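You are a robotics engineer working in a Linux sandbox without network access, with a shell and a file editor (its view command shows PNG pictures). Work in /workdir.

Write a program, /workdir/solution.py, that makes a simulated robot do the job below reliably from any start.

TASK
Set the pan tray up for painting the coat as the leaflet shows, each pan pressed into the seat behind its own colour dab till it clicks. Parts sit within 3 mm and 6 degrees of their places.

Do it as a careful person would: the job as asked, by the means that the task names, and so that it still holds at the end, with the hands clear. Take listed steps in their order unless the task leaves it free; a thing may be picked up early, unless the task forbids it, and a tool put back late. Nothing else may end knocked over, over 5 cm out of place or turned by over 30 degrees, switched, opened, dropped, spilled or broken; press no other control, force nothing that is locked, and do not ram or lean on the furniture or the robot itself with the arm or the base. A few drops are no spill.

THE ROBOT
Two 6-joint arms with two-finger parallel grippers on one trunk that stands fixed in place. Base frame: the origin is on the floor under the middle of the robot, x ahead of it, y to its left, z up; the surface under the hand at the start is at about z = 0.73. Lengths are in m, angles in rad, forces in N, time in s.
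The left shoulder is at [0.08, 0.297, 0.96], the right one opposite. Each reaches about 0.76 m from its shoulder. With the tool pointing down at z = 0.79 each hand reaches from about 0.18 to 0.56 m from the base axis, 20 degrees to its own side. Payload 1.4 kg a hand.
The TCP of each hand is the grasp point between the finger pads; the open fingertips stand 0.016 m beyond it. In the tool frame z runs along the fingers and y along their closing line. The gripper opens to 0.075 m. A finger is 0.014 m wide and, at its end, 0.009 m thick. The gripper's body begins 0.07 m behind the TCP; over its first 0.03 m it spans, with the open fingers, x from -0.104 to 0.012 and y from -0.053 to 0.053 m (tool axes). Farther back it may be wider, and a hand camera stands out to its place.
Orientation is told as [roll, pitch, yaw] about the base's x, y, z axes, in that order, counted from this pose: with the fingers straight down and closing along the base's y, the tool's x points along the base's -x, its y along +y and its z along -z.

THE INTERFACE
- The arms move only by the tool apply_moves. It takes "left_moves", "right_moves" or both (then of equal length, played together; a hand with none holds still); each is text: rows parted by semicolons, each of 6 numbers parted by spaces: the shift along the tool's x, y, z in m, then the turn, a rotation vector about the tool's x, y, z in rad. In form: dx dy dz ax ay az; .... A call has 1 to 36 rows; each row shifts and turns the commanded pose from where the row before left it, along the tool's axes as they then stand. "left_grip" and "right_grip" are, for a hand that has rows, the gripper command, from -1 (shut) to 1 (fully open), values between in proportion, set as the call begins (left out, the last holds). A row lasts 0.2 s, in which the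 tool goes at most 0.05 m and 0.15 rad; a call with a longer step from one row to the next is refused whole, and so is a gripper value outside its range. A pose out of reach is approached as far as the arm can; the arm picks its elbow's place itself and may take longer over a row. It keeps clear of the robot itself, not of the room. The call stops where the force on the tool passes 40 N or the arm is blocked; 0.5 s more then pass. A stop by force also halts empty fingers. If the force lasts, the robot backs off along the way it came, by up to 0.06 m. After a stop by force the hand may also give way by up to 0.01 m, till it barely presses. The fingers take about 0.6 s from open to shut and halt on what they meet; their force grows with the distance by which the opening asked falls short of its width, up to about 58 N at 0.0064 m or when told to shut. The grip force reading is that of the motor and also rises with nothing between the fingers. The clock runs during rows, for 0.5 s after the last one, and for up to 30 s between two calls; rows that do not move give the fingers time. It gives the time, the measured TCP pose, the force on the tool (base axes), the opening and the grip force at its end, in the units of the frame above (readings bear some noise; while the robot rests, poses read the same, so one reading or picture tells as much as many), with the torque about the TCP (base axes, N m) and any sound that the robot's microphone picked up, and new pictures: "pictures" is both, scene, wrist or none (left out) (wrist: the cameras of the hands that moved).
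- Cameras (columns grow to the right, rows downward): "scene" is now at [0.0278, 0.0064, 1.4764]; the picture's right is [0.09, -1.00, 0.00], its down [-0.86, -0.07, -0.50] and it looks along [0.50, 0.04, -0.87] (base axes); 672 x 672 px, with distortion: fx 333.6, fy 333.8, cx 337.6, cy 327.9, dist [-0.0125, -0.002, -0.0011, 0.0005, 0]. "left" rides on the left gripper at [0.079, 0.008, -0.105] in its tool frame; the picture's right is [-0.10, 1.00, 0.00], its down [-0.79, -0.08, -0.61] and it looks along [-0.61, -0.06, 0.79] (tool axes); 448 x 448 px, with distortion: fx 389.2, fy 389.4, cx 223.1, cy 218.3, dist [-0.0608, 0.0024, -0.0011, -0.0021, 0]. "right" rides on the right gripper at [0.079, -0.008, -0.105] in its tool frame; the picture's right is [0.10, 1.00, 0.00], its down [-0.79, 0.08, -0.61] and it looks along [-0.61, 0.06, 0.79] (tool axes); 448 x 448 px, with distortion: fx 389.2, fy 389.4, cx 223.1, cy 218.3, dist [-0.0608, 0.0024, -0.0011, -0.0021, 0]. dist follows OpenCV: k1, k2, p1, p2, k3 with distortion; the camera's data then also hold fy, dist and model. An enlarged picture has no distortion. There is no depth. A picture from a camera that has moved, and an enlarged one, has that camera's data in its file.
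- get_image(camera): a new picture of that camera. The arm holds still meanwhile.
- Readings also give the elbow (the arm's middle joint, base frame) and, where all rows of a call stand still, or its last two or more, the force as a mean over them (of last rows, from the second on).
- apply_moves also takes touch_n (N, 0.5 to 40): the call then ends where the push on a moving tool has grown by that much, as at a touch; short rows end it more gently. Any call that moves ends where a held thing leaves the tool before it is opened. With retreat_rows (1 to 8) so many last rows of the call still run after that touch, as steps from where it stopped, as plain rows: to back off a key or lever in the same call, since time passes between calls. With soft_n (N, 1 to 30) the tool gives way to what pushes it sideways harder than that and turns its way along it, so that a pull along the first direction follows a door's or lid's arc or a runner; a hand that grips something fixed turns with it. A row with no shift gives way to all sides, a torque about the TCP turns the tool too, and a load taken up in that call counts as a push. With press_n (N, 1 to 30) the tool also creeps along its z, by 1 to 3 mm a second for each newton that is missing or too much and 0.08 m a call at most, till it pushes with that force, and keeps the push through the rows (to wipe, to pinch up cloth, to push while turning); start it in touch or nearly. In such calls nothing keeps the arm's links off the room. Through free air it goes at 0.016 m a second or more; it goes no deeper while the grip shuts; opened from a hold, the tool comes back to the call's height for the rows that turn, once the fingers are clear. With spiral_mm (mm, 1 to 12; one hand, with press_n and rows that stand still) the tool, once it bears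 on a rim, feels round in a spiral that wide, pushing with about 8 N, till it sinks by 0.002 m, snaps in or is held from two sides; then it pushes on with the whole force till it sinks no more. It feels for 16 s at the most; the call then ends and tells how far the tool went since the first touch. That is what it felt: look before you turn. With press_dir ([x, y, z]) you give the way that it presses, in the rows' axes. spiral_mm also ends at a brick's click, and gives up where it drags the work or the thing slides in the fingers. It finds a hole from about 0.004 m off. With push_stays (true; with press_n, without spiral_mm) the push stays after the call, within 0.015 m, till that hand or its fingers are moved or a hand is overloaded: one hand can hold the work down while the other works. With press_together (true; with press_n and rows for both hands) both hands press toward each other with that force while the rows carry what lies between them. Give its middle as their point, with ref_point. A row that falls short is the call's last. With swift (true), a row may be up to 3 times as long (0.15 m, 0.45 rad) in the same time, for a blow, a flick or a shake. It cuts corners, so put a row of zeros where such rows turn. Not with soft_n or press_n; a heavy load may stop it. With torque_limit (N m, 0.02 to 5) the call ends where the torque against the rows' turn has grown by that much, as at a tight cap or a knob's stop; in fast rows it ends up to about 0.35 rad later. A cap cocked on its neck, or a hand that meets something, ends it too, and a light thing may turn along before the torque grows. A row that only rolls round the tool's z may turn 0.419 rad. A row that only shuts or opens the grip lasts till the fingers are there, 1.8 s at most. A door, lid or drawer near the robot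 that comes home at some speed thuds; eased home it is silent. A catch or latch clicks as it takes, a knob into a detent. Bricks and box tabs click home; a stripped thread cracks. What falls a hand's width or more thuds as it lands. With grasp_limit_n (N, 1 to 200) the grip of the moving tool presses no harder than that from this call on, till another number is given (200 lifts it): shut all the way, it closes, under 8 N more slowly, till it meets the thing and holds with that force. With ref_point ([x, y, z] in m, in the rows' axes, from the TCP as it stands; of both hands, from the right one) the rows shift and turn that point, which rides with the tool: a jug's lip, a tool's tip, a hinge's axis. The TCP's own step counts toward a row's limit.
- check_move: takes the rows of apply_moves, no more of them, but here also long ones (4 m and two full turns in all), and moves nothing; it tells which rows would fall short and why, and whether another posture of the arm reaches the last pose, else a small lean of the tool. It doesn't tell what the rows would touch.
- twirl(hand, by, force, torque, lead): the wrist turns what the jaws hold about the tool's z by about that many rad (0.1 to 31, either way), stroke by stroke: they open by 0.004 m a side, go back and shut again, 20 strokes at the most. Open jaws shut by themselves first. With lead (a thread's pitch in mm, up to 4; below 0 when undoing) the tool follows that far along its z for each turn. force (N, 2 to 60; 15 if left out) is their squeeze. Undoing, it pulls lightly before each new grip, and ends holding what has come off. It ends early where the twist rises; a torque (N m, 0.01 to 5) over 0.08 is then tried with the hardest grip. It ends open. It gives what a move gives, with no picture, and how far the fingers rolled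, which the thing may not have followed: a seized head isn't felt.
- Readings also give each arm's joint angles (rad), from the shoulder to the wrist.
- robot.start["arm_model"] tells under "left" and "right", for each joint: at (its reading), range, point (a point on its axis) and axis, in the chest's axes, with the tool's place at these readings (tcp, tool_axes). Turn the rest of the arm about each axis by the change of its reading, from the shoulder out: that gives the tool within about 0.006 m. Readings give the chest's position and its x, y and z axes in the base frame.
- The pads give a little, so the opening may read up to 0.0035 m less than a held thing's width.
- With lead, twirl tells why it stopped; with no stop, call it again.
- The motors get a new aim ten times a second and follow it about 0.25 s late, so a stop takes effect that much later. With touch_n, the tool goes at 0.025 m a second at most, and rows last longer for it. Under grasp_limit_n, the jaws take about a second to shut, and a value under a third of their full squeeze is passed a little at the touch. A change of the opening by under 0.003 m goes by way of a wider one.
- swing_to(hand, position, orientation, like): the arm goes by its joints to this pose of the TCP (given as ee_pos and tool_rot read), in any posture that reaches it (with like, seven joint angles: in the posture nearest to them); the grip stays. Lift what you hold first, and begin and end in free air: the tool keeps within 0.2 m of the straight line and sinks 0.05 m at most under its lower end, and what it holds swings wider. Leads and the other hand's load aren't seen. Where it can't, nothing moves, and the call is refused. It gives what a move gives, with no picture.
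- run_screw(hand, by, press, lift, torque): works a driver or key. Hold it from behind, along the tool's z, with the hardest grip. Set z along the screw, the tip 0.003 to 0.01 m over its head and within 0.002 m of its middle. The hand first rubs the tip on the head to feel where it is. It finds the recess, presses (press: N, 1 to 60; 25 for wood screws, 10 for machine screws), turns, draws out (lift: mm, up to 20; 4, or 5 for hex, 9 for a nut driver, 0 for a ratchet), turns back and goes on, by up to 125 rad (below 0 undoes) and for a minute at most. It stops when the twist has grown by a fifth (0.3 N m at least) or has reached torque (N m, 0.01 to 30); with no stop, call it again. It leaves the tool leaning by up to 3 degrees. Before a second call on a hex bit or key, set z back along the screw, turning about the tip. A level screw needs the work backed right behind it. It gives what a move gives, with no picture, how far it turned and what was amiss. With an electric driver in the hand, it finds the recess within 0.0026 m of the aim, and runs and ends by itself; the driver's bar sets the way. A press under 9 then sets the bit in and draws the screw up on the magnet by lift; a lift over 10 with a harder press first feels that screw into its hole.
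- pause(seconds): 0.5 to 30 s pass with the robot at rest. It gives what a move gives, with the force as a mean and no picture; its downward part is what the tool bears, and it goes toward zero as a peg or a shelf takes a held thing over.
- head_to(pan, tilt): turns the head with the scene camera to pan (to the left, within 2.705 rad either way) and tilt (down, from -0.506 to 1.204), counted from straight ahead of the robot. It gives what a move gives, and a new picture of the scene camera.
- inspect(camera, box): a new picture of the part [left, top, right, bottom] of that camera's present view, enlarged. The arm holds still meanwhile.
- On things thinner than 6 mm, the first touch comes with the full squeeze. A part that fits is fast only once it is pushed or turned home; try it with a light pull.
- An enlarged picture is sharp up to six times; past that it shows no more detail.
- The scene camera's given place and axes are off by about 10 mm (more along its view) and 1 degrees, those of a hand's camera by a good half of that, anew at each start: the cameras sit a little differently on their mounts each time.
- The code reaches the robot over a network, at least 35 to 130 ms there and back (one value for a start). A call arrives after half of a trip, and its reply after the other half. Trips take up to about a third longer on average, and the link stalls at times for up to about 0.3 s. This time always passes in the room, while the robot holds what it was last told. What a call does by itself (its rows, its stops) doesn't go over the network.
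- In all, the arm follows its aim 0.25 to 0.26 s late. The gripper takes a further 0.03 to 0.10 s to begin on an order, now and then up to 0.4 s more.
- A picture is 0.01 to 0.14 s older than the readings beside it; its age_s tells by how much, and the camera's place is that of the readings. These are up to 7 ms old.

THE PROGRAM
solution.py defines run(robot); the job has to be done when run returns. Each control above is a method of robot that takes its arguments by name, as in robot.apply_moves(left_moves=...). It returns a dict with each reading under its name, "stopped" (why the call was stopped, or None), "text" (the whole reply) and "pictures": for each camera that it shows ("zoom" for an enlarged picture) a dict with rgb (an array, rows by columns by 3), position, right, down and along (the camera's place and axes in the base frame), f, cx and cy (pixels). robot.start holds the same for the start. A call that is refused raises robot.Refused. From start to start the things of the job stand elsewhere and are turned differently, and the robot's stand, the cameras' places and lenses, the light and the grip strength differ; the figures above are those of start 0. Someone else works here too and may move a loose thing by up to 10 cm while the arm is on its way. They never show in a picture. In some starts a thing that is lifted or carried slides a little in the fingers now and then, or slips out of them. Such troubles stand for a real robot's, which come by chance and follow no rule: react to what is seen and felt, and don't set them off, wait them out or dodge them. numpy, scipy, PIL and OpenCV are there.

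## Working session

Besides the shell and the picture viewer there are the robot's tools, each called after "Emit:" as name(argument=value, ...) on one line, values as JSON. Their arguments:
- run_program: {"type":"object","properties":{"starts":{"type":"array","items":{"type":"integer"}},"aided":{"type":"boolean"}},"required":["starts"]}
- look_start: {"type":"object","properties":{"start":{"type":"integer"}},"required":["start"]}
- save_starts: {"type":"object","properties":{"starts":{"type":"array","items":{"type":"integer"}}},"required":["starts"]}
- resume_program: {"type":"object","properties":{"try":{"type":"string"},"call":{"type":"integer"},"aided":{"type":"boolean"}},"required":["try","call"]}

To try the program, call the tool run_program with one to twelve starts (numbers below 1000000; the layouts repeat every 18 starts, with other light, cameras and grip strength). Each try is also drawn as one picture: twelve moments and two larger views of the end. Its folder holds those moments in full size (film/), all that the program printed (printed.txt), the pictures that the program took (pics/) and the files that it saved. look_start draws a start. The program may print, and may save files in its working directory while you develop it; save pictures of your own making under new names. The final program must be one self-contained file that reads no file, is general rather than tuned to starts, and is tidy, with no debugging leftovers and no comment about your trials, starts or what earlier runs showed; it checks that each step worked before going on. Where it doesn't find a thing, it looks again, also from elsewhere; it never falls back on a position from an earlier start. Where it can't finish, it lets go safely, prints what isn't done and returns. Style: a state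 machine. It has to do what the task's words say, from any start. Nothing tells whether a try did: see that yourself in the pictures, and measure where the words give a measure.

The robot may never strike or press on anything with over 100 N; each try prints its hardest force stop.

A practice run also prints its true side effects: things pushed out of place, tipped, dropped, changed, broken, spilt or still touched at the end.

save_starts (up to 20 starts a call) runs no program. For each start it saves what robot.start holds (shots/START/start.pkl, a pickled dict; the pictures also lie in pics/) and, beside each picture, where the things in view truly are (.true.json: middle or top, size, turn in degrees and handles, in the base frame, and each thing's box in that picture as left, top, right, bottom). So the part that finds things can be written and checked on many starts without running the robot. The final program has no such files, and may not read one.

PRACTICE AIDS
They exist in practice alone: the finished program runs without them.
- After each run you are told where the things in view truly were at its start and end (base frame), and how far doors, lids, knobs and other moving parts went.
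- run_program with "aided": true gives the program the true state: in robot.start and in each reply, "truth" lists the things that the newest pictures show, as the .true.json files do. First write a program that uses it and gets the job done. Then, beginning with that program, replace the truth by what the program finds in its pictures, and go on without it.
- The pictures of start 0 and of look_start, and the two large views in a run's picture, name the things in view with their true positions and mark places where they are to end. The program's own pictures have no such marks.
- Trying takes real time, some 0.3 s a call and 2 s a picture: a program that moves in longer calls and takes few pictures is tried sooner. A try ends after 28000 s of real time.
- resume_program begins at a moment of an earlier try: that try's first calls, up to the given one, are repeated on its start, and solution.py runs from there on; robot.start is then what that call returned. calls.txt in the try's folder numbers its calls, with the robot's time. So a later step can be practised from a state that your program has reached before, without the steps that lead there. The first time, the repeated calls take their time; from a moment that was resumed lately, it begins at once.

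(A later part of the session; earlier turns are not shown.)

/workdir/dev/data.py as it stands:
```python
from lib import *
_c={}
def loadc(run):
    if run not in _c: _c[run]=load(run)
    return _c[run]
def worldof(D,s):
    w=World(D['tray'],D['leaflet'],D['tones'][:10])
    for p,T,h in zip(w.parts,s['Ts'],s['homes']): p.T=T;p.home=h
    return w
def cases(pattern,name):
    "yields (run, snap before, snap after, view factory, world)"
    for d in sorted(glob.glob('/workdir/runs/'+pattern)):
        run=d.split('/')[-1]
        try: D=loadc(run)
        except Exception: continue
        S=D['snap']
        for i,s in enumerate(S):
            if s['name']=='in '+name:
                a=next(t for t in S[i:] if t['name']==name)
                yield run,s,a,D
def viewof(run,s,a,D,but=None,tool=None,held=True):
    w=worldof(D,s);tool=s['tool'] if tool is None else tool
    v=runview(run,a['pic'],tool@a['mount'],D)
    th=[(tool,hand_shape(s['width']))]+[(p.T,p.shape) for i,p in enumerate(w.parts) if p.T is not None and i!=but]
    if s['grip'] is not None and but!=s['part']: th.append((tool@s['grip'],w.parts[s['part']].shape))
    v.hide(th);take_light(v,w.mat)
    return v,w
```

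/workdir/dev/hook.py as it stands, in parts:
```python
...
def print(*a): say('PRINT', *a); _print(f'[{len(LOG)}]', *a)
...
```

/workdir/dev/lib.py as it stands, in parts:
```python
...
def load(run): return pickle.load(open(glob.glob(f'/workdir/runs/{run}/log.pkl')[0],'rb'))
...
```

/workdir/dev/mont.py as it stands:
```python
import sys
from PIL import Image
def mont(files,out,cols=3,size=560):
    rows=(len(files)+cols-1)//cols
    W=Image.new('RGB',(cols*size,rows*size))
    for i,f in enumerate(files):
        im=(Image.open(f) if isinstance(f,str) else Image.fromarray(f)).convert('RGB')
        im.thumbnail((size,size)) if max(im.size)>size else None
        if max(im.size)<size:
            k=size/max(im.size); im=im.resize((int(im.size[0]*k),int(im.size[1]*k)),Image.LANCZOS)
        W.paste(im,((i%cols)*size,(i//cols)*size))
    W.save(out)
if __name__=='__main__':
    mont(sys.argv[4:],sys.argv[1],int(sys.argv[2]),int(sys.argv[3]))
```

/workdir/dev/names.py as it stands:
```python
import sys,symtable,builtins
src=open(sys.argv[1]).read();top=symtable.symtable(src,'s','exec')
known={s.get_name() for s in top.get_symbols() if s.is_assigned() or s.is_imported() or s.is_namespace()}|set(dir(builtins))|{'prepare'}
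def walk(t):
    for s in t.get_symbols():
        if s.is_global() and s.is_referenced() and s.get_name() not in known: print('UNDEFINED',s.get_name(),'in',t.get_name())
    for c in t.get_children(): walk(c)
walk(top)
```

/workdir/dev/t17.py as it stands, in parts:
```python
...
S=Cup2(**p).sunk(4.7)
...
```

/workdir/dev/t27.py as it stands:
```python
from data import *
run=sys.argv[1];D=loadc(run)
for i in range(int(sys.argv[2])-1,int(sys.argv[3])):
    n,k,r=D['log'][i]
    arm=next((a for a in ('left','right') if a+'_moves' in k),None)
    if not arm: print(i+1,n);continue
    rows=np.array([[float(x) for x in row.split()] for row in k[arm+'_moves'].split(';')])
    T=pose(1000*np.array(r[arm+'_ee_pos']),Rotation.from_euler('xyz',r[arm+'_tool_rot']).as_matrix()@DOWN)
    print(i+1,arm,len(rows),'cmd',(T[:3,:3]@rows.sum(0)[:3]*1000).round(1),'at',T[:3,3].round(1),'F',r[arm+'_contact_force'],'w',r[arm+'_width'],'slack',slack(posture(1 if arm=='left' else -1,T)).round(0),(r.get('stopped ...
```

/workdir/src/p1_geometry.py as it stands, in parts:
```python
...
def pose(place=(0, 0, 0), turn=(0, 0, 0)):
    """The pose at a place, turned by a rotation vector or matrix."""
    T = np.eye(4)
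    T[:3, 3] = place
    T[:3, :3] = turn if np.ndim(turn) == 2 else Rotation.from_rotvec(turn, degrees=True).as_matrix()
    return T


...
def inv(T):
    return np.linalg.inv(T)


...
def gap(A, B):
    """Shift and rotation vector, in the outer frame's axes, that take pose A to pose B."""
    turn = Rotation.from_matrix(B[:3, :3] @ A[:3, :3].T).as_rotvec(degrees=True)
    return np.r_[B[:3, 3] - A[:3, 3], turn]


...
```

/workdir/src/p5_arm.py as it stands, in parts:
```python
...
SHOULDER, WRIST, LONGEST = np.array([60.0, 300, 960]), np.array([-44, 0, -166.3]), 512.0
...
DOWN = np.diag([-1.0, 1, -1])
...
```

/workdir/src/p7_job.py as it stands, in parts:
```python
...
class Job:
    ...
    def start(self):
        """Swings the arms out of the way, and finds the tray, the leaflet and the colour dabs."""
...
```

View /tmp/m.jpg

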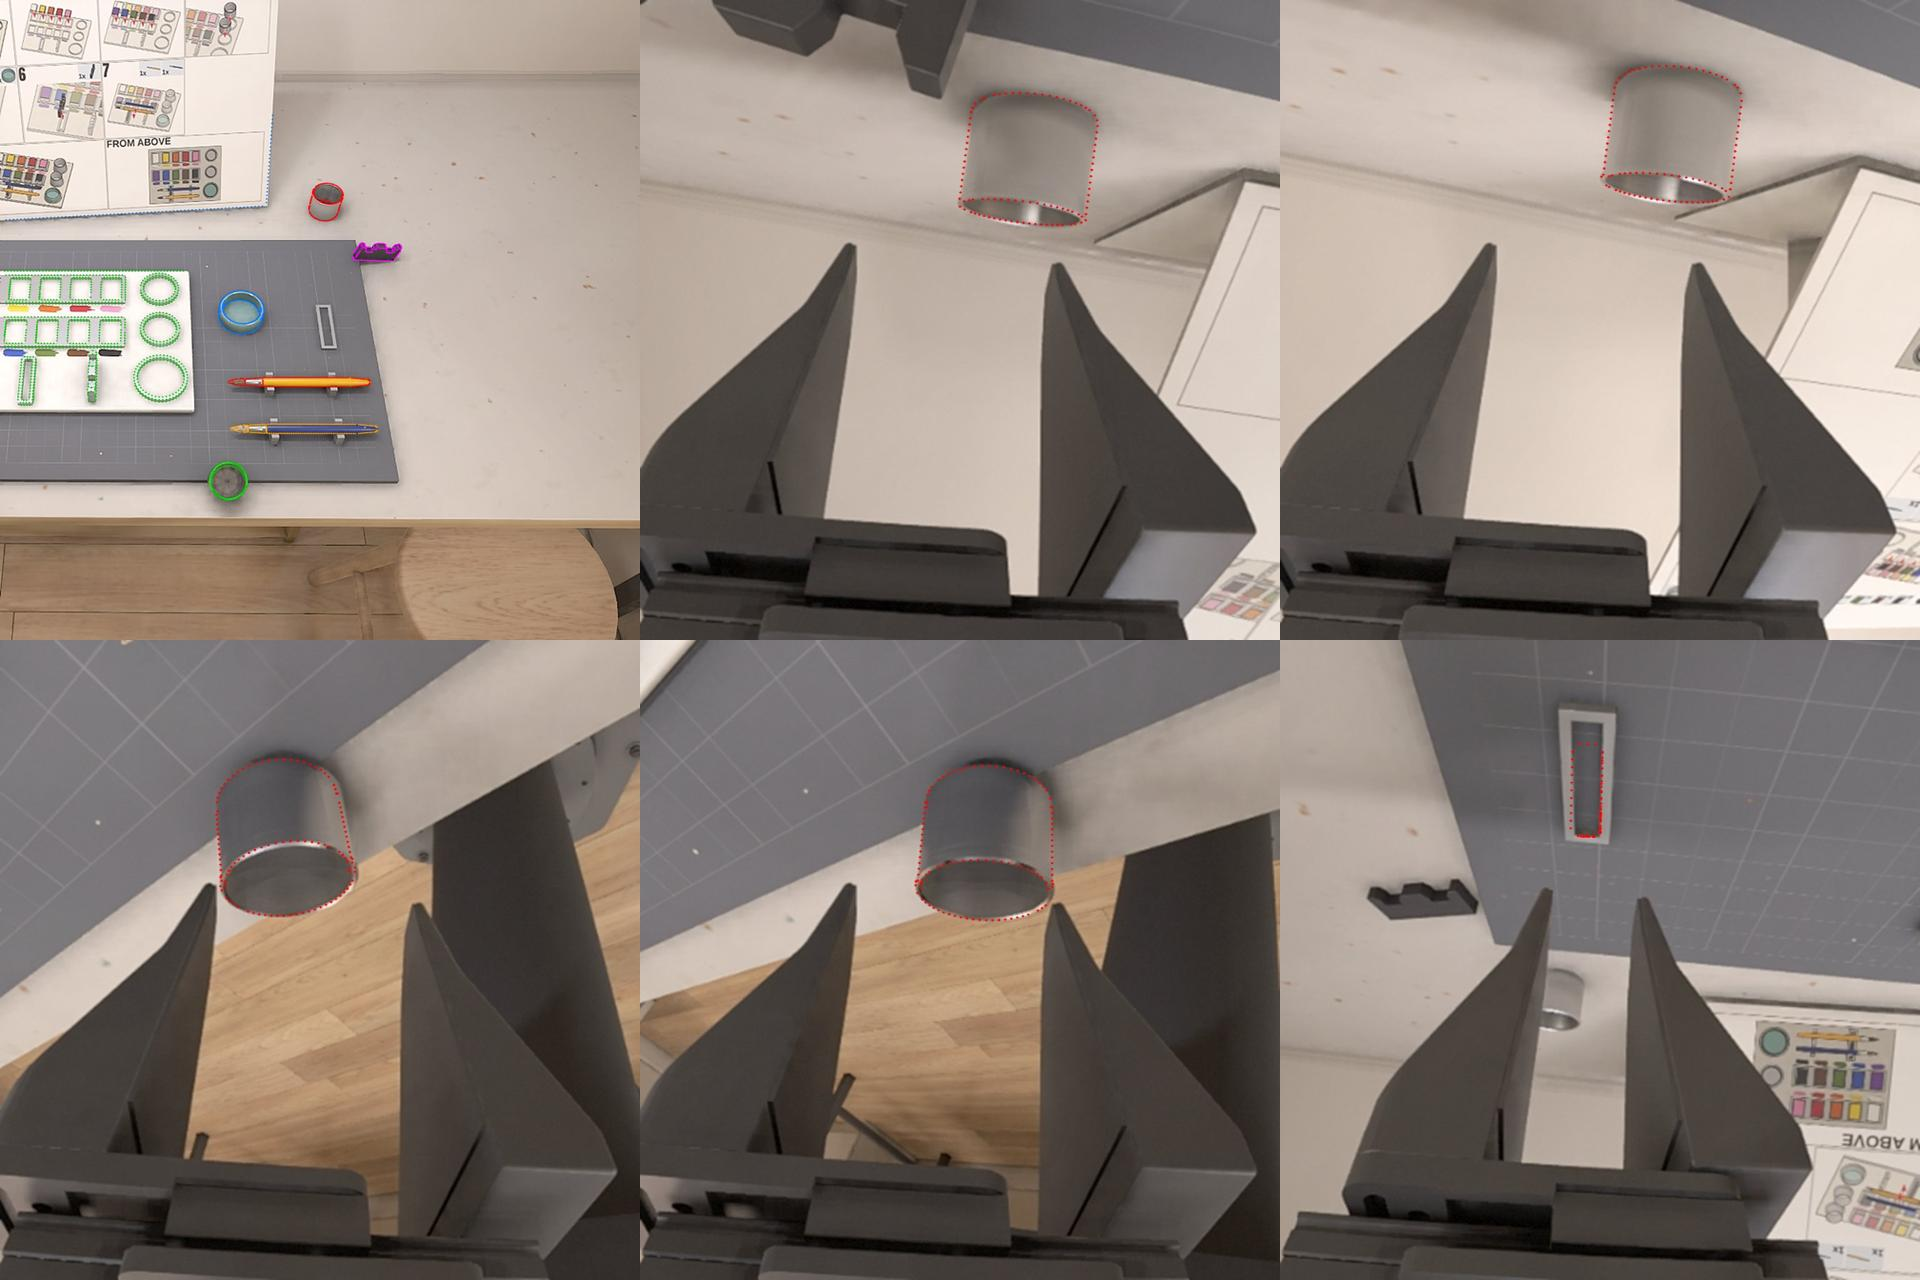

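```bash
cd /workdir/dev; cat lib.py | head -30; cat calib.py | head -60; python3 - <<'EOF'
from data import *
import pickle
st=pickle.load(open(glob.glob('/workdir/shots/5/start.pkl')[0],'rb'))
m=st['arm_model'];print(m.keys());
for k,v in m['right'].items(): print(k,v)
EOF
```

```text
import glob,pickle,json,sys,time
for _f in sorted(glob.glob('/workdir/src/p[0-9]*.py')): exec(compile(open(_f).read(),_f,'exec'))
sys.path.insert(0,'/workdir/dev')
from mont import mont
np.set_printoptions(suppress=True,linewidth=200,precision=2)
def load(run): return pickle.load(open(glob.glob(f'/workdir/runs/{run}/log.pkl')[0],'rb'))
def draw(view,items,k=2,gamma=0.7,crop=None):
    im=cv2.resize(np.uint8(255*(view.rgb/255.)**gamma),None,fx=k,fy=k,interpolation=cv2.INTER_CUBIC)
    cols=[(255,0,0),(0,200,0),(0,120,255),(255,0,255),(255,160,0)]
    for j,(shape,T) in enumerate(items):
        for u,w in view.outline(shape,T)[1]:
            cv2.circle(im,(int(((u+.5)*k-.5)*16),int(((w+.5)*k-.5)*16)),18,cols[j%5],-1,cv2.LINE_AA,4)
    if crop is not None:
        u,w=(np.array(crop[:2])*k).astype(int);r=int(crop[2]*k)
        im=cv2.copyMakeBorder(im,r,r,r,r,0)[max(w,0):max(w,0)+2*r,max(u,0):max(u,0)+2*r]
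    return im
def ortho(view,T,ext,res=0.1,grid=5,gamma=0.6):
    "picture rectified onto the plane z=0 of pose T"
    A,B=np.meshgrid(np.arange(ext[0],ext[1],res),np.arange(ext[2],ext[3],res))
    im=view.sample(view.project(apply(T,np.stack([A,B,0*A],-1).reshape(-1,3))).reshape(*A.shape,2),view.rgb)
    im=np.uint8(255*(im/255.)**gamma).copy();o=im.copy()
    for x in np.arange(np.ceil(ext[0]/grid)*grid,ext[1],grid): cv2.line(o,(int(round((x-ext[0])/res)),0),(int(round((x-ext[0])/res)),9999),(255,0,0) if x==0 else (0,200,255),1)
    for x in np.arange(np.ceil(ext[2]/grid)*grid,ext[3],grid): cv2.line(o,(0,int(round((x-ext[2])/res))),(9999,int(round((x-ext[2])/res))),(255,0,0) if x==0 else (0,200,255),1)
    return cv2.addWeighted(im,.55,o,.45,0)
def stack(ims,out):
    w=max(i.shape[1] for i in ims)
    cv2.imwrite(out,np.vstack([cv2.copyMakeBorder(i,0,4,0,w-i.shape[1],0) for i in ims])[...,::-1])
def runview(run,call,camera=None,D=None):
    D=D or load(run);r=D['log'][call-1][2];name=list(r['pictures'])[0];p=dict(r['pictures'][name])
    k=sum(len(l[2]['pictures']) for l in D['log'][:call-1])
from data import *
def score(v,shape,T,spread,prior):
    T,sup,_=fit([v],shape,T,spread,prior,reaches=(3,2,1.5,1.5))
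    pts,px,n=v.outline(shape,T);off,sure=v.edges_near(px,n,1.5)
    return T,np.mean(sure*np.exp(-off**2/(2*.5**2))),sup
def tune(make,params,steps,items,rounds=3):
    def ev(p):
        sh=make(**p);r=[score(v,sh,T,sp,T) for v,T,sp in items];return np.mean([x[1] for x in r]),np.mean([x[2] for x in r]),[x[0] for x in r]
    best=ev(params);print('start',params,round(best[0],3),round(best[1],3),flush=True)
    for rd in range(rounds):
        for k,st in steps.items():
            for sg in (1,-1):
                moved_=False
                while True:
                    p=dict(params);p[k]=round(p[k]+sg*st/(1+rd),3);r=ev(p)
                    if r[0]>best[0]+0.0005: best,params,moved_=r,p,True
                    else: break
                if moved_: break
        print(params,round(best[0],3),round(best[1],3),flush=True)
    return params,best[2]
dict_keys(['left', 'right'])
at [0.79639, 0.35133, 0.0, 1.50447, 1.28631, 1.57656, 0.79255]
range [[-2.58309, 3.01942], [-1.53589, 2.05949], [0.0, 0.0], [0.03491, 3.05433], [-1.53589, 1.53589], [0.03491, 3.10669], [-2.05949, 2.05949]]
point [[0.06, -0.3, -0.0409], [0.074, -0.2857, 0.0], [0.074, -0.2857, 0.0], [0.1375, -0.2207, 0.2479], [0.3137, -0.0406, 0.2365], [0.3413, -0.0124, 0.1625], [0.3138, -0.0408, 0.1272]]
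axis [[0.0, 0.0, 1.0], [-0.7148, 0.6993, 0.0], [0.0, 0.0, 0.0], [-0.7148, 0.6993, 0.0], [-0.7148, 0.6993, 0.0], [-0.6993, -0.7148, 0.0007], [0.0036, -0.0045, -1.0]]
slides [False, False, False, False, False, False, False]
tcp [0.2703, -0.0416, -0.0039]
tool_axes [[-1.0, -0.0039, -0.0036], [-0.0039, 1.0, -0.0045], [0.0036, -0.0045, -1.0]]
```

```bash
cd /workdir/dev; cat > t30.py <<'EOF'
from data import *
TR={0:(450,30),1:(550,30),11:(550,30),15:(550,30),2:(500,130),3:(550,80),5:(550,80),4:(550,-20),6:(500,80),7:(400,30),8:(450,-20),16:(450,-20),17:(450,-20),9:(450,80),14:(450,80),10:(500,-20),12:(350,30),13:(400,80)}
def readpose(r,arm): return pose(1000*np.array(r[arm+'_ee_pos']),Rotation.from_euler('xyz',r[arm+'_tool_rot']).as_matrix()@DOWN)
def gather(pats):
    out={}
    for pat in pats:
      for d in sorted(glob.glob('/workdir/runs/'+pat)):
        run=d.split('/')[-1];D=load(run);s=int(run.split('start')[-1]);B=pose((*TR[s%18],738))@inv(D['tray']);S=D['snap'];L=D['log']
        tr=[l for l in open(d+'/trace.txt')]
        sup={}
        for l in tr:
            w=l.split()
            if len(w)>3 and w[2] in('bearing','spot'): sup.setdefault((int(w[0][1:]),w[2]),(float(w[4]) if w[3]=='stands' else float(w[3])))
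        seen=set()
        for i,x in enumerate(S):
            if x['name'] in('take_bearing','spot') and x['pic'] not in seen:
                kind='bearing' if x['name']=='take_bearing' else 'spot'
                su=sup.get((x['call'],kind),0)
                if su<(0.8 if kind=='bearing' else 0.72): continue
                b=next(t for t in S[i::-1] if t['name']=='in '+x['name'])
                if np.allclose(b['tool'],x['tool']): continue
                seen.add(x['pic']);arm=x['arm']
                k=next(k for k in range(x['call']-1,-1,-1) if arm+'_ee_pos' in L[k][2]);r=L[k][2]
                out.setdefault((run,arm),[]).append(dict(kind=kind,call=x['call'],read=readpose(r,arm),q=np.array(r[arm+'_joint angles']),true=B@x['tool'],world=x['tool'],before=b['tool'],held=x['grip'] is not None,part=x['part'],sup=su,B=B,F=r[arm+'_contact_force']))
    return out
if __name__=='__main__':
    G=gather(['015_start*','019_start*']);pickle.dump(G,open('/tmp/G.pkl','wb'))
    for k,v in G.items():
        e=np.array([gap(x['read'],x['true']) for x in v if x['kind']=='bearing']);w=np.array([gap(x['read']@pose(WRIST),x['true']@pose(WRIST))[:3] for x in v if x['kind']=='bearing'])
        print(k,len(v),len(e),'tcp',e.mean(0).round(1),e.std(0).round(1),'wrist',w.mean(0).round(1),w.std(0).round(1),'B',gap(pose(),v[0]['B'])[5].round(1))
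EOF
python3 t30.py
```

```text
('015_start0', 'right') 51 41 tcp [-1.8 -9.  -5.5  0.7  3.  -2.1] [1.  2.1 1.7 0.4 0.3 0.1] wrist [  8.2 -10.3  -3.9] [1.3 1.1 0.8] B -0.6
('015_start0', 'left') 162 134 tcp [-1.8 -1.5 -1.1 -1.1 -0.8  1.4] [0.8 0.9 0.8 0.3 0.3 0.2] wrist [-3.5  1.7 -0.7] [1.1 1.1 0.6] B -0.6
('015_start16', 'right') 65 54 tcp [ 1.5  0.3 -2.6 -0.4 -0.8  2.9] [1.6 2.3 1.  0.4 0.5 0.2] wrist [-1.1  1.6 -2.5] [0.6 1.6 1. ] B 0.2
('015_start16', 'left') 76 56 tcp [-5.8  1.8 -4.3 -4.3  1.1  2.5] [1.3 1.1 1.8 0.3 0.6 0.6] wrist [-1.8 14.5 -3. ] [1.4 1.5 0.8] B 0.2
('015_start6', 'right') 1 1 tcp [ -2.8  -3.1 -14.9  -0.4   1.4  -0.4] [0. 0. 0. 0. 0. 0.] wrist [  1.1  -2.2 -15.8] [0. 0. 0.] B -0.9
('015_start6', 'left') 116 92 tcp [-4.  -2.9  0.6 -1.3 -2.6  1.5] [2.  1.7 1.3 0.5 0.5 0.2] wrist [-11.    1.2   1.3] [2.4 1.2 0.7] B -0.9
('015_start8', 'right') 39 29 tcp [-1.   2.1 -1.5  0.7 -1.6  0.3] [0.8 1.8 1.2 0.4 0.2 0.2] wrist [-5.9  0.3 -0.8] [0.9 1.2 0.9] B 0.4
('015_start8', 'left') 85 63 tcp [ 0.1 -5.4  0.5 -1.4 -1.9 -1.3] [2.4 1.8 2.8 0.4 0.7 0.1] wrist [-6.1 -1.3  1.2] [1.3 1.1 2.9] B 0.4
('019_start1', 'right') 39 28 tcp [-1.3  2.5 -2.6 -4.5 -0.6  2.5] [3.4 3.1 3.1 0.4 0.9 1. ] wrist [-3.5 14.4 -3.4] [2.8 2.5 2.3] B -0.3
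('019_start1', 'left') 88 64 tcp [-3.2 -2.8  2.6 -1.4 -2.5  1.2] [1.1 1.7 1.9 0.5 0.2 0.2] wrist [-10.3   0.7   1.6] [0.7 1.2 0.8] B -0.3
('019_start10', 'right') 51 41 tcp [-1.2 -2.  -1.5  0.8 -0.2 -1.5] [0.8 1.7 0.9 0.3 0.3 0.3] wrist [-1.2 -3.9 -1.3] [0.9 1.4 0.9] B 0.5
('019_start10', 'left') 80 58 tcp [-0.4  7.1 -4.8 -1.2  2.7 -3.1] [1.2 1.7 2.1 0.7 0.4 0.4] wrist [ 7.9 10.8 -4.8] [1.1 0.9 0.9] B 0.5
('019_start12', 'right') 1 1 tcp [-0.6  8.5 -8.5  1.8 -2.9 -4. ] [0. 0. 0. 0. 0. 0.] wrist [-9.5  0.5 -6.6] [0. 0. 0.] B 0.2
('019_start12', 'left') 54 36 tcp [ 0.4  2.9 -2.8  0.9 -0.9  2.6] [1.1 1.3 1.  0.2 0.2 0.1] wrist [-1.3  1.7 -2.6] [0.9 0.8 1.4] B 0.2
('019_start3', 'left') 83 61 tcp [-1.5 -1.1  1.4  0.  -1.8  0.9] [1.2 1.3 1.5 0.5 0.3 0.1] wrist [-6.6 -1.6  0.9] [0.7 1.1 0.9] B -1.2
('019_start3', 'right') 38 27 tcp [ 2.3 -4.1 -4.3 -3.  -0.1 -0.3] [0.9 2.5 2.2 0.1 0.6 0.7] wrist [ 1.8  4.8 -4. ] [0.9 2.3 1.1] B -1.2
('019_start4', 'right') 49 37 tcp [-2.1  2.1  1.5  0.3 -2.   0.2] [1.4 1.  1.4 0.3 0.3 0.1] wrist [-7.6  1.2  0.8] [0.8 0.9 0.7] B 0.1
('019_start4', 'left') 71 48 tcp [-0.7 -1.4  0.   0.6 -1.  -2. ] [1.8 1.8 1.3 0.5 0.4 0.2] wrist [-3.8 -1.9 -0.6] [0.8 1.3 1.8] B 0.1
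('019_start5', 'left') 99 75 tcp [-1.8 -1.2  1.7 -1.3 -1.7 -0.3] [0.7 1.7 2.  0.2 0.4 0.3] wrist [-6.7  2.9  1.1] [1.1 1.7 1.2] B 0.7
('019_start5', 'right') 18 12 tcp [-2.3  2.3  0.4  2.  -1.9  0.5] [1.6 1.5 1.6 0.3 0.9 0.2] wrist [-7.9 -3.9 -0.2] [3.3 2.  0.6] B 0.7
('019_start7', 'right') 57 49 tcp [ 1.7 -7.8 -2.6 -0.   2.  -0.6] [1.8 2.7 1.9 0.5 0.2 0.1] wrist [ 7.5 -7.8 -3.2] [2.1 1.5 1.7] B 0.0
('019_start7', 'left') 61 41 tcp [ 2.5  5.2 -0.9  2.6  0.4  0.4] [1.  1.2 1.  0.2 0.3 0.1] wrist [ 3.7 -2.2 -2.1] [1.  0.8 0.9] B 0.0
('019_start9', 'right') 31 25 tcp [ 3.6 -7.2 -4.8 -1.5  1.   2. ] [1.4 3.1 1.7 0.5 0.2 0.1] wrist [ 6.2 -3.5 -4.6] [1.  2.1 1.7] B 0.1
('019_start9', 'left') 74 52 tcp [ 1.4 -3.4 -0.6  0.6 -2.9 -2.3] [1.1 1.1 0.8 0.3 0.2 0.1] wrist [-8.  -5.6 -0.3] [1.  0.7 0.8] B 0.1
```

```bash
cd /workdir/runs; for r in 015_start* 019_start*; do echo $r $(grep -B2 "mount" $r/trace.txt | grep "bearing\|mount" | cut -d']' -f2- | tr -s ' ' | tr '\n' ' '); done; ls 019_start5 | grep "ov_000\|ov_001"
```

```text
015_start0 bearing 0.92 d [ 7.1 -4.9 -2. 0.7 2.6 -1.6] mount [ 6.3 -4.64 -2.12] bearing 0.95 d [ 5.8 -0.9 -1.5 -1.1 -1.2 2.1] mount [-0.92 2.14 1.43]
015_start16 bearing 0.94 d [-8.8 -8.5 -3. -0.1 -0.7 2.7] mount [-7.85 0.21 8.33] bearing 0.95 d [-13.4 -7.3 -1.8 -4.2 0.7 2.9] mount [ 1.63 2.32 -7.24]
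015_start6 bearing 0.94 d [ -7.2 -4.3 -14.9 -0.4 1.4 0.5] mount [ 5. -0.69 -7.97] bearing 0.94 d [-7. -5.1 -0.2 -1.4 -3.2 2.6] mount [ 7.19 -5.62 -11.55]
015_start8 bearing 0.93 d [-4.2 5.5 -1.6 0.7 -1.9 0.1] mount [ 6.49 -1.92 -5.79] bearing 0.90 d [-3.3 -1.5 -0.9 -1.6 -2.3 -1.5] mount [-6.53 -6.86 0.62]
019_start1 bearing 0.83 d [-16.2 7.9 -12. -5.5 1.7 4.4] mount [-6.38 1.88 9.12] bearing 0.95 d [-3.1 14.8 -0.7 -1.2 -2.7 1.7] mount [-6.98 -1.8 1.61]
019_start10 bearing 0.93 d [-7.3 0.8 -1.9 0.5 -0.5 -2.2] mount [ 5.05 -4.37 -9.1 ] bearing 0.95 d [-7.2 9.6 -2.4 -1.9 2.7 -3. ] mount [-5.19 -4.36 11.01]
019_start12 bearing 0.94 d [-12.2 5.5 -8.5 1.8 -2.9 -4.2] mount [-5.91 1.65 7.86] bearing 0.89 d [-10.6 -1.2 -3.3 0.8 -1.1 2.4] mount [-4.72 -0.51 11.42]
019_start3 bearing 0.59 d [0. 0. 0. 0. 0. 0.] bearing 0.93 d [-13.1 -23.9 -13.7 -4.4 0.8 1.8] mount [ 3.37 3.73 -5.69] bearing 0.88 d [ -8.8 -13.4 -1.2 0.1 -2.2 2.1] mount [ 1.33 -3.48 1.78]
019_start4 bearing 0.92 d [ 6.1 5.3 -1.3 0.5 -2. 0.1] mount [ 3.84 -0.49 4.17] bearing 0.91 d [ 6.6 0.8 -1.7 -0.3 -1.2 -2.4] mount [1.98 1.25 1.26]
019_start5 bearing 0.38 d [0. 0. 0. 0. 0. 0.] bearing 0.92 d [28.5 -5.8 17.3 5.2 -5.6 -0.6] mount [ 4.97 1.94 -5.38] bearing 0.91 d [ 14.5 -24.9 -1.1 -1.7 -1.6 -0.6] mount [ 1.56 6.9 -2.89]
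019_start7 bearing 0.94 d [-9.2 -8.1 -2.5 -0.4 1.9 -0.7] mount [ 0.92 -7.36 5.44] bearing 0.96 d [-8. 5.3 -1.6 2.4 -0.2 0.3] mount [ 1.87 -2.24 -1.92]
019_start9 bearing 0.95 d [-1.4 14.9 -5. -0.7 0.7 1.8] mount [-4.17 -1.36 0.13] bearing 0.96 d [-3.2 23.2 -1.4 0.8 -2.9 -2.3] mount [ 1.67 -2.2 1.07]
ov_0005_start0.jpg
ov_0005_start1.jpg
ov_0007_tray.jpg
ov_0010_tray.jpg
ov_0012_spot.jpg
ov_0015_spot.jpg
```

```bash
cd /workdir/dev; for r in 019_start5 019_start3 019_start1 015_start6 019_start12; do echo $r; python3 t27.py $r 1 7; done; cd ../runs; python3 ../dev/mont.py /tmp/m.jpg 3 600 019_start5/ov_0007_tray.jpg 019_start3/ov_0007_tray.jpg 019_start1/ov_0007_tray.jpg
```

```text
019_start5
1 left 6 cmd [ -20.7 -148.8   23.8] at [220.8 451.9 979.2] F [2.5, 0.6, 1.2] w 0.0751 slack 12.0  
2 right 13 cmd [ -52.1 -408.3   26. ] at [ 218.4 -449.9  979.6] F [-0.1, 0.7, -0.1] w 0.0749 slack 12.0  
3 head_to
4 inspect
5 inspect
6 right 29 cmd [ 214.9  488.4 -155.3] at [421.2  25.6 827.2] F [0.7, 0.0, -1.1] w 0.0749 slack -4.0  
7 get_image
019_start3
1 left 6 cmd [ -31.6 -143.1   23.4] at [222.9 452.7 978.5] F [0.3, 0.5, 1.3] w 0.0749 slack 13.0  
2 right 13 cmd [ -52.1 -409.2   29.7] at [ 219.8 -452.2  979.7] F [-1.2, 1.8, -0.6] w 0.0753 slack 13.0  
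3 head_to
4 inspect
5 inspect
6 right 29 cmd [ 226.4  513.4 -100.9] at [432.2  50.3 836.5] F [-3.6, -2.3, -0.7] w 0.0753 slack -3.0  
7 get_image
019_start1
1 left 6 cmd [ -41.  -136.9   23.8] at [222.1 451.4 978.3] F [2.7, 2.4, 1.6] w 0.0748 slack 13.0  
2 right 13 cmd [ -52.2 -407.5    1.4] at [ 218.  -449.1  980.2] F [-0.8, -0.1, 0.3] w 0.0748 slack 12.0  
3 head_to
4 inspect
5 inspect
6 right 28 cmd [ 225.7  484.8 -127.1] at [441.1  26.6 827.3] F [-3.6, -3.0, 0.0] w 0.0748 slack -3.0  
7 get_image
015_start6
1 left 4 cmd [ 34.9 -73.8  -0.3] at [220.  448.9 982.4] F [1.2, 1.8, 0.7] w 0.0748 slack 12.0  
2 right 14 cmd [ -55.1 -446.6   29.7] at [ 218.8 -453.   979.5] F [-0.7, 1.9, -0.6] w 0.075 slack 13.0  
3 head_to
4 inspect
5 inspect
6 right 31 cmd [ 225.   519.6 -122.1] at [418.   47.3 845.9] F [-3.0, -1.9, 1.0] w 0.075 slack -4.0  
7 get_image
019_start12
1 left 7 cmd [-123.7  131.2   -5.1] at [220.3 451.6 980.9] F [1.6, -0.5, 0.3] w 0.075 slack 12.0  
2 right 14 cmd [ -52.2 -447.5   21.3] at [ 220.1 -450.2  978.5] F [-0.8, 0.9, -1.3] w 0.0749 slack 12.0  
3 head_to
4 inspect
5 inspect
6 right 26 cmd [  62.3  460.4 -143.2] at [283.9   7.7 833.1] F [-1.4, -1.8, -0.1] w 0.0749 slack 35.0  
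7 get_image
```

View /tmp/m.jpg

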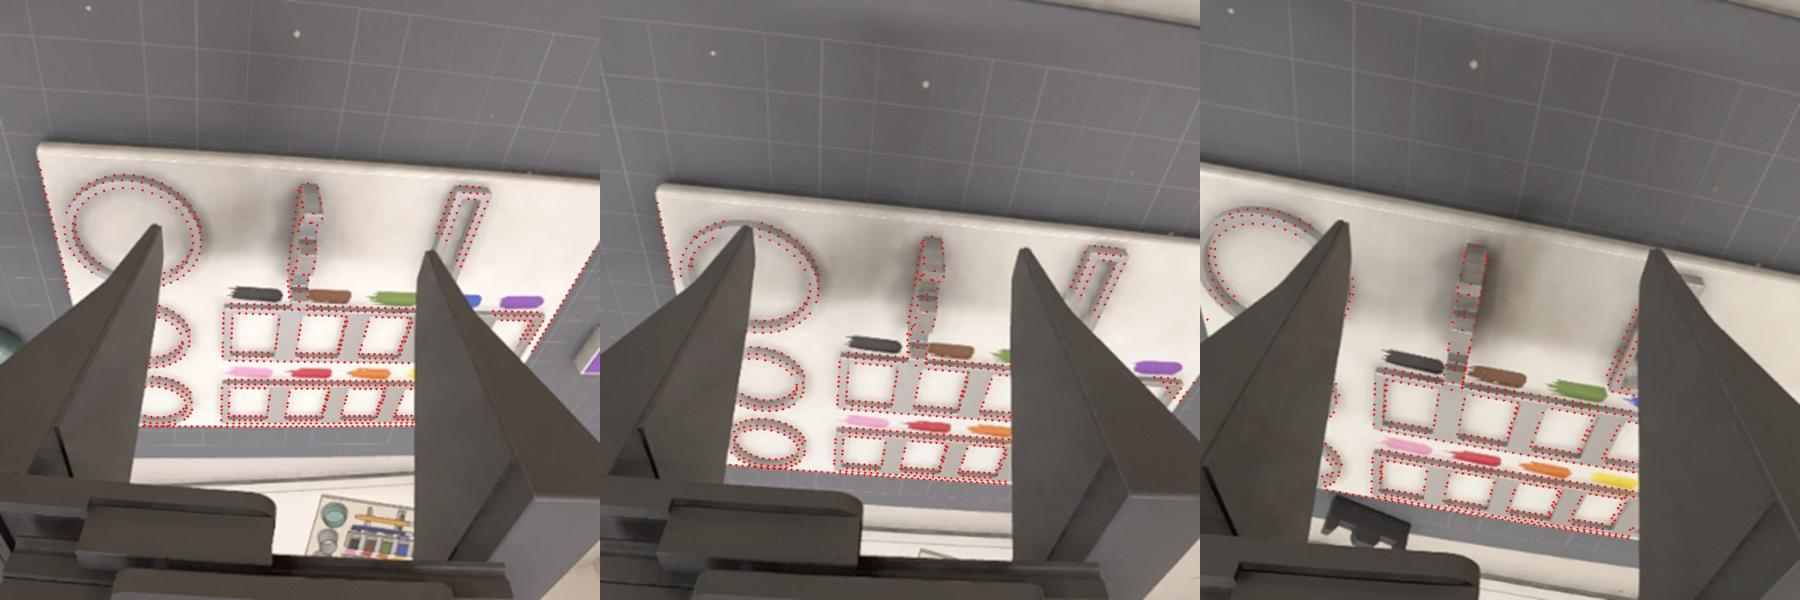

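```bash
cd /workdir; wc -l src/*; cat build.sh; cat src/p1*
```

```text
  216 src/p1_geometry.py
  119 src/p2_shapes.py
  250 src/p3_vision.py
  317 src/p4_world.py
  234 src/p5_arm.py
  155 src/p6_plan.py
  458 src/p7_job.py
 1749 total
#!/bin/bash
# build.sh [final | extra-file]
cd /workdir
if [ "$1" = final ]; then cat src/p*.py > solution.py; else cat src/p*.py dev/hook.py $1 > solution.py; fi
OMP_NUM_THREADS=1 python3 solution.py && python3 dev/names.py solution.py && wc -l solution.py
"""Sets the pan tray up as its leaflet shows.

The scene camera finds the tray and the parts, a planner picks a hand and a hold for each part
(by way of a free spot on the mat where one hold will not do), and the hand's camera steers the
grasp and the insertion. Lengths are in mm and angles in degrees; a pose is a 4 x 4 matrix.
"""
import copy
import functools
import itertools
import re

import cv2
import numpy as np
from scipy.optimize import linear_sum_assignment
from scipy.spatial import ConvexHull
from scipy.spatial.transform import Rotation

# ---------------------------------------------------------------------------------- geometry

X, Y, Z = np.eye(3)
norm = np.linalg.norm


def pose(place=(0, 0, 0), turn=(0, 0, 0)):
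    """The pose at a place, turned by a rotation vector or matrix."""
    T = np.eye(4)
    T[:3, 3] = place
    T[:3, :3] = turn if np.ndim(turn) == 2 else Rotation.from_rotvec(turn, degrees=True).as_matrix()
    return T


def spin(axis, angle):
    return pose(turn=axis * angle)


def inv(T):
    return np.linalg.inv(T)


def apply(T, points):
    """Points carried by a pose, or by each of a stack of poses."""
    return points @ np.swapaxes(T[..., :3, :3], -1, -2) + T[..., None, :3, 3]


def gap(A, B):
    """Shift and rotation vector, in the outer frame's axes, that take pose A to pose B."""
    turn = Rotation.from_matrix(B[:3, :3] @ A[:3, :3].T).as_rotvec(degrees=True)
    return np.r_[B[:3, 3] - A[:3, 3], turn]


def moved(T, by):
    return pose(T[:3, 3] + by[:3], pose(turn=by[3:])[:3, :3] @ T[:3, :3])


def raised(T, height):
    return pose(Z * height) @ T


def tilt(T):
    return np.degrees(np.arccos(np.clip(T[..., 2, 2], -1, 1)))


def corners(low, high):
    return np.array(list(itertools.product(*zip(low, high))), float)


def circle(centre, radius, count):
    angle = np.arange(count) * 2 * np.pi / count
    return np.add(centre, radius * np.c_[np.cos(angle), np.sin(angle), 0 * angle])


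def hull(points):
    """The planes of the convex solid round some points, repeated to a fixed count."""
    planes = np.unique(ConvexHull(points).equations.round(6), axis=0)
    return np.resize(planes, (20, 4))


def hidden(points, eye, solids, swell):
    """Which points lie behind one of the convex solids, swollen by so much, as seen from the eye."""
    if not len(solids):
        return np.zeros(len(points), bool)
    solids = np.asarray(solids)
    start = np.einsum("pi,sji->psj", points, solids[..., :3]) + solids[..., 3] - swell
    end = solids[..., :3] @ eye + solids[..., 3] - swell
    cross = start / np.where(start == end, 1e-9, start - end)
    enter = np.where(start >= end, cross, 0).max(2)
    leave = np.where(start < end, cross, 1).min(2)
    return (np.maximum(enter, 0) < np.minimum(leave, 1)).any(1)


class Shape:
    """What a camera can make out of a thing: its edges, its tinted faces and what it hides."""

    def __init__(self, half=(0, 0, 0), step=2.0):
        self.half = np.array(half, float)
        self.step = step
        self.edges = np.zeros((0, 10))      # point, tangent, side from which alone it shows, rounding
        self.lathe = np.zeros((0, 3))       # station on the axis, radius, slope
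        self.axis = Z
        self.solids = []
        self.skin = np.zeros((0, 3))        # where its colour shows
        self.round = False
        self.same = [pose()]                # turns that leave it looking the same
        self.stances = [pose()]             # the ways in which it can lie, the right one first

    def bulk(self):
        """Points all over the outside of the shape."""
        grid = np.array(list(itertools.product(*(np.linspace(-1, 1, int(h / 2.5) + 2) for h in self.half))))
        grid = grid[abs(grid).max(1) == 1]
        if self.round:
            grid[:, :2] *= (abs(grid[:, :2]).max(1) / (norm(grid[:, :2], axis=1) + 1e-9))[:, None]
        return grid * self.half

    def path(self, points, facing=(0, 0, 0), rounding=0):
        points = np.array(points, float)
            count = max(1, int(norm(b - a) / self.step))
            part = (np.arange(count) + 1.0)[:, None] / (count + 1)
            rest = np.tile(np.r_[(b - a) / norm(b - a), facing, rounding], (count, 1))
            self.edges = np.r_[self.edges, np.c_[a + part * (b - a), rest]]

    def frame(self, centre, half_x, half_y, facing=0, rounding=0):
        """A level rectangle; facing 1 or -1 shows each side from outside or inside only."""
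        for out, along in ((X * half_x, Y * half_y), (Y * half_y, X * half_x)):
            for side in (1, -1):
                middle = np.add(centre, side * out)
                self.path([middle - along, middle + along], facing * side * out / norm(out), rounding)

    def slab(self, centre, half_y, profile, pieces):
        """A plate from the right half of its outline in x and z, and that of its convex pieces."""
        def faces(points):
            return [np.insert(np.array(points, float), 1, side * half_y, axis=1) + centre for side in (-1, 1)]
        outline = faces(profile + [(-x, z) for x, z in profile[::-1]] + profile[:1])
        for points in outline + list(np.stack(outline, 1)[:-1]):
            self.path(points)
        for piece in pieces:
            right, left = (np.concatenate(faces([(side * x, z) for x, z in piece])) for side in (1, -1))
            self.solids += [hull(np.r_[right, left])] if min(piece)[0] == 0 else [hull(right), hull(left)]

    def ring(self, centre, radius, facing=0):
        out = circle((0, 0, 0), 1, int(2 * np.pi * radius / self.step))
        self.edges = np.r_[self.edges, np.c_[centre + radius * out, np.cross(Z, out), facing * out, np.zeros(len(out))]]

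    def turned(self, axis, profile):
        """The outline of a round body from its profile of (station, radius)."""
        self.axis = axis
        for a, b in zip(np.array(profile, float), profile[1:]):
            count = max(1, int((b[0] - a[0]) / self.step))
            part = (np.arange(count) + 1.0)[:, None] / (count + 1)
            slope = np.full(count, (b[1] - a[1]) / (b[0] - a[0]))
            self.lathe = np.r_[self.lathe, np.c_[a + part * (b - a), slope]]

    def sunk(self, depth):
        """The same shape with its foot hidden in a seat."""
        shape = copy.copy(self)
        shape.edges = self.edges[self.edges[:, 2] > depth - self.half[2]]
        return shape

    def holding(self, things):
        """The same shape, partly hidden by things that are set into it, as (pose, shape)."""
        shape = copy.copy(self)
        shape.solids = self.solids + [planes @ inv(T) - (0, 0, 0, 1.2) for T, thing in things for planes in thing.solids]
        return shape

    def seen_from(self, eye):
        """Points and tangents of the edges that show from an eye in the shape's own frame."""
        edges = self.edges.copy()
        sight = eye - edges[:, :3]
        facing = (sight * edges[:, 6:9]).sum(1) / norm(sight, axis=1)
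        up = np.cross(edges[:, 3:6], sight)
        edges[:, :3] += up * (edges[:, 9] * np.sign(up[:, 2]) / (norm(up, axis=1) + 1e-9))[:, None]
        edges = edges[(facing > 0.1) | ~edges[:, 6:9].any(1)]
        found = [edges[~hidden(edges[:, :3], eye, self.solids, -0.2), :6]]
        across = eye - self.axis * (eye @ self.axis)
        station, radius, slope = self.lathe.T[:, :, None]
        cos = (radius + slope * (eye @ self.axis - station)) / (norm(across) + 1e-9)
        across /= norm(across) + 1e-9
        for side in (1, -1):
            out = cos * across + side * np.sqrt(abs(1 - cos ** 2)) * np.cross(self.axis, across)
            tangent = (self.axis + slope * out) / np.hypot(1, slope)
            found.append(np.c_[station * self.axis + radius * out, tangent][abs(cos[:, 0]) < 0.9])
        found = np.concatenate(found)
        return found[:, :3], found[:, 3:]


class Cup(Shape):
    """A round vessel with a rounded lip."""

    def __init__(self, radius, height, wall, floor, lip):
        super().__init__((radius, radius, height / 2))
        self.wall, self.floor = wall, floor - height / 2
        self.lip = lip                      # the radius and height of the lip's core
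        self.round = True
        self.ring(Z * (0.7 - height / 2), radius - 0.3)
        self.turned(Z, [(-height / 2, radius), (height / 2, radius)])
        self.solids = [hull(np.r_[circle(Z * height / 2, radius, 18), circle(Z * (0.7 - height / 2), radius - 0.3, 18)])]
        self.skin = circle((0, 0, 0), radius * 0.7, 12)
        self.same = [spin(Z, yaw) for yaw in range(0, 360, 15)]
        self.stances += [spin(X, 90), spin(X, 180)]

    def seen_from(self, eye):
        radius, _, top = self.half
        out = circle((0, 0, 0), 1, int(2 * np.pi * radius / self.step))
        along = np.cross(Z, out)
        lip = out * self.lip[0] + Z * self.lip[1]
        grazing = np.cross(along, eye - lip)
        grazing /= norm(grazing, axis=1)[:, None]
        found = [np.hstack(super().seen_from(eye))]
        for normals in (grazing, -grazing):
            clear = (normals[:, 2] > -0.3) & ((eye[2] > top) | (out @ eye > radius))
            found.append(np.c_[lip + normals * self.wall / 2, along][clear])
        if eye[2] > top:
            floor = out * (radius - self.wall) + Z * self.floor
            mouth = floor + (eye - floor) * (top - self.floor) / (eye[2] - self.floor)
            found.append(np.c_[floor, along][norm(mouth[:, :2], axis=1) < radius - self.wall - 0.5])
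        return np.hsplit(np.concatenate(found), 2)
```

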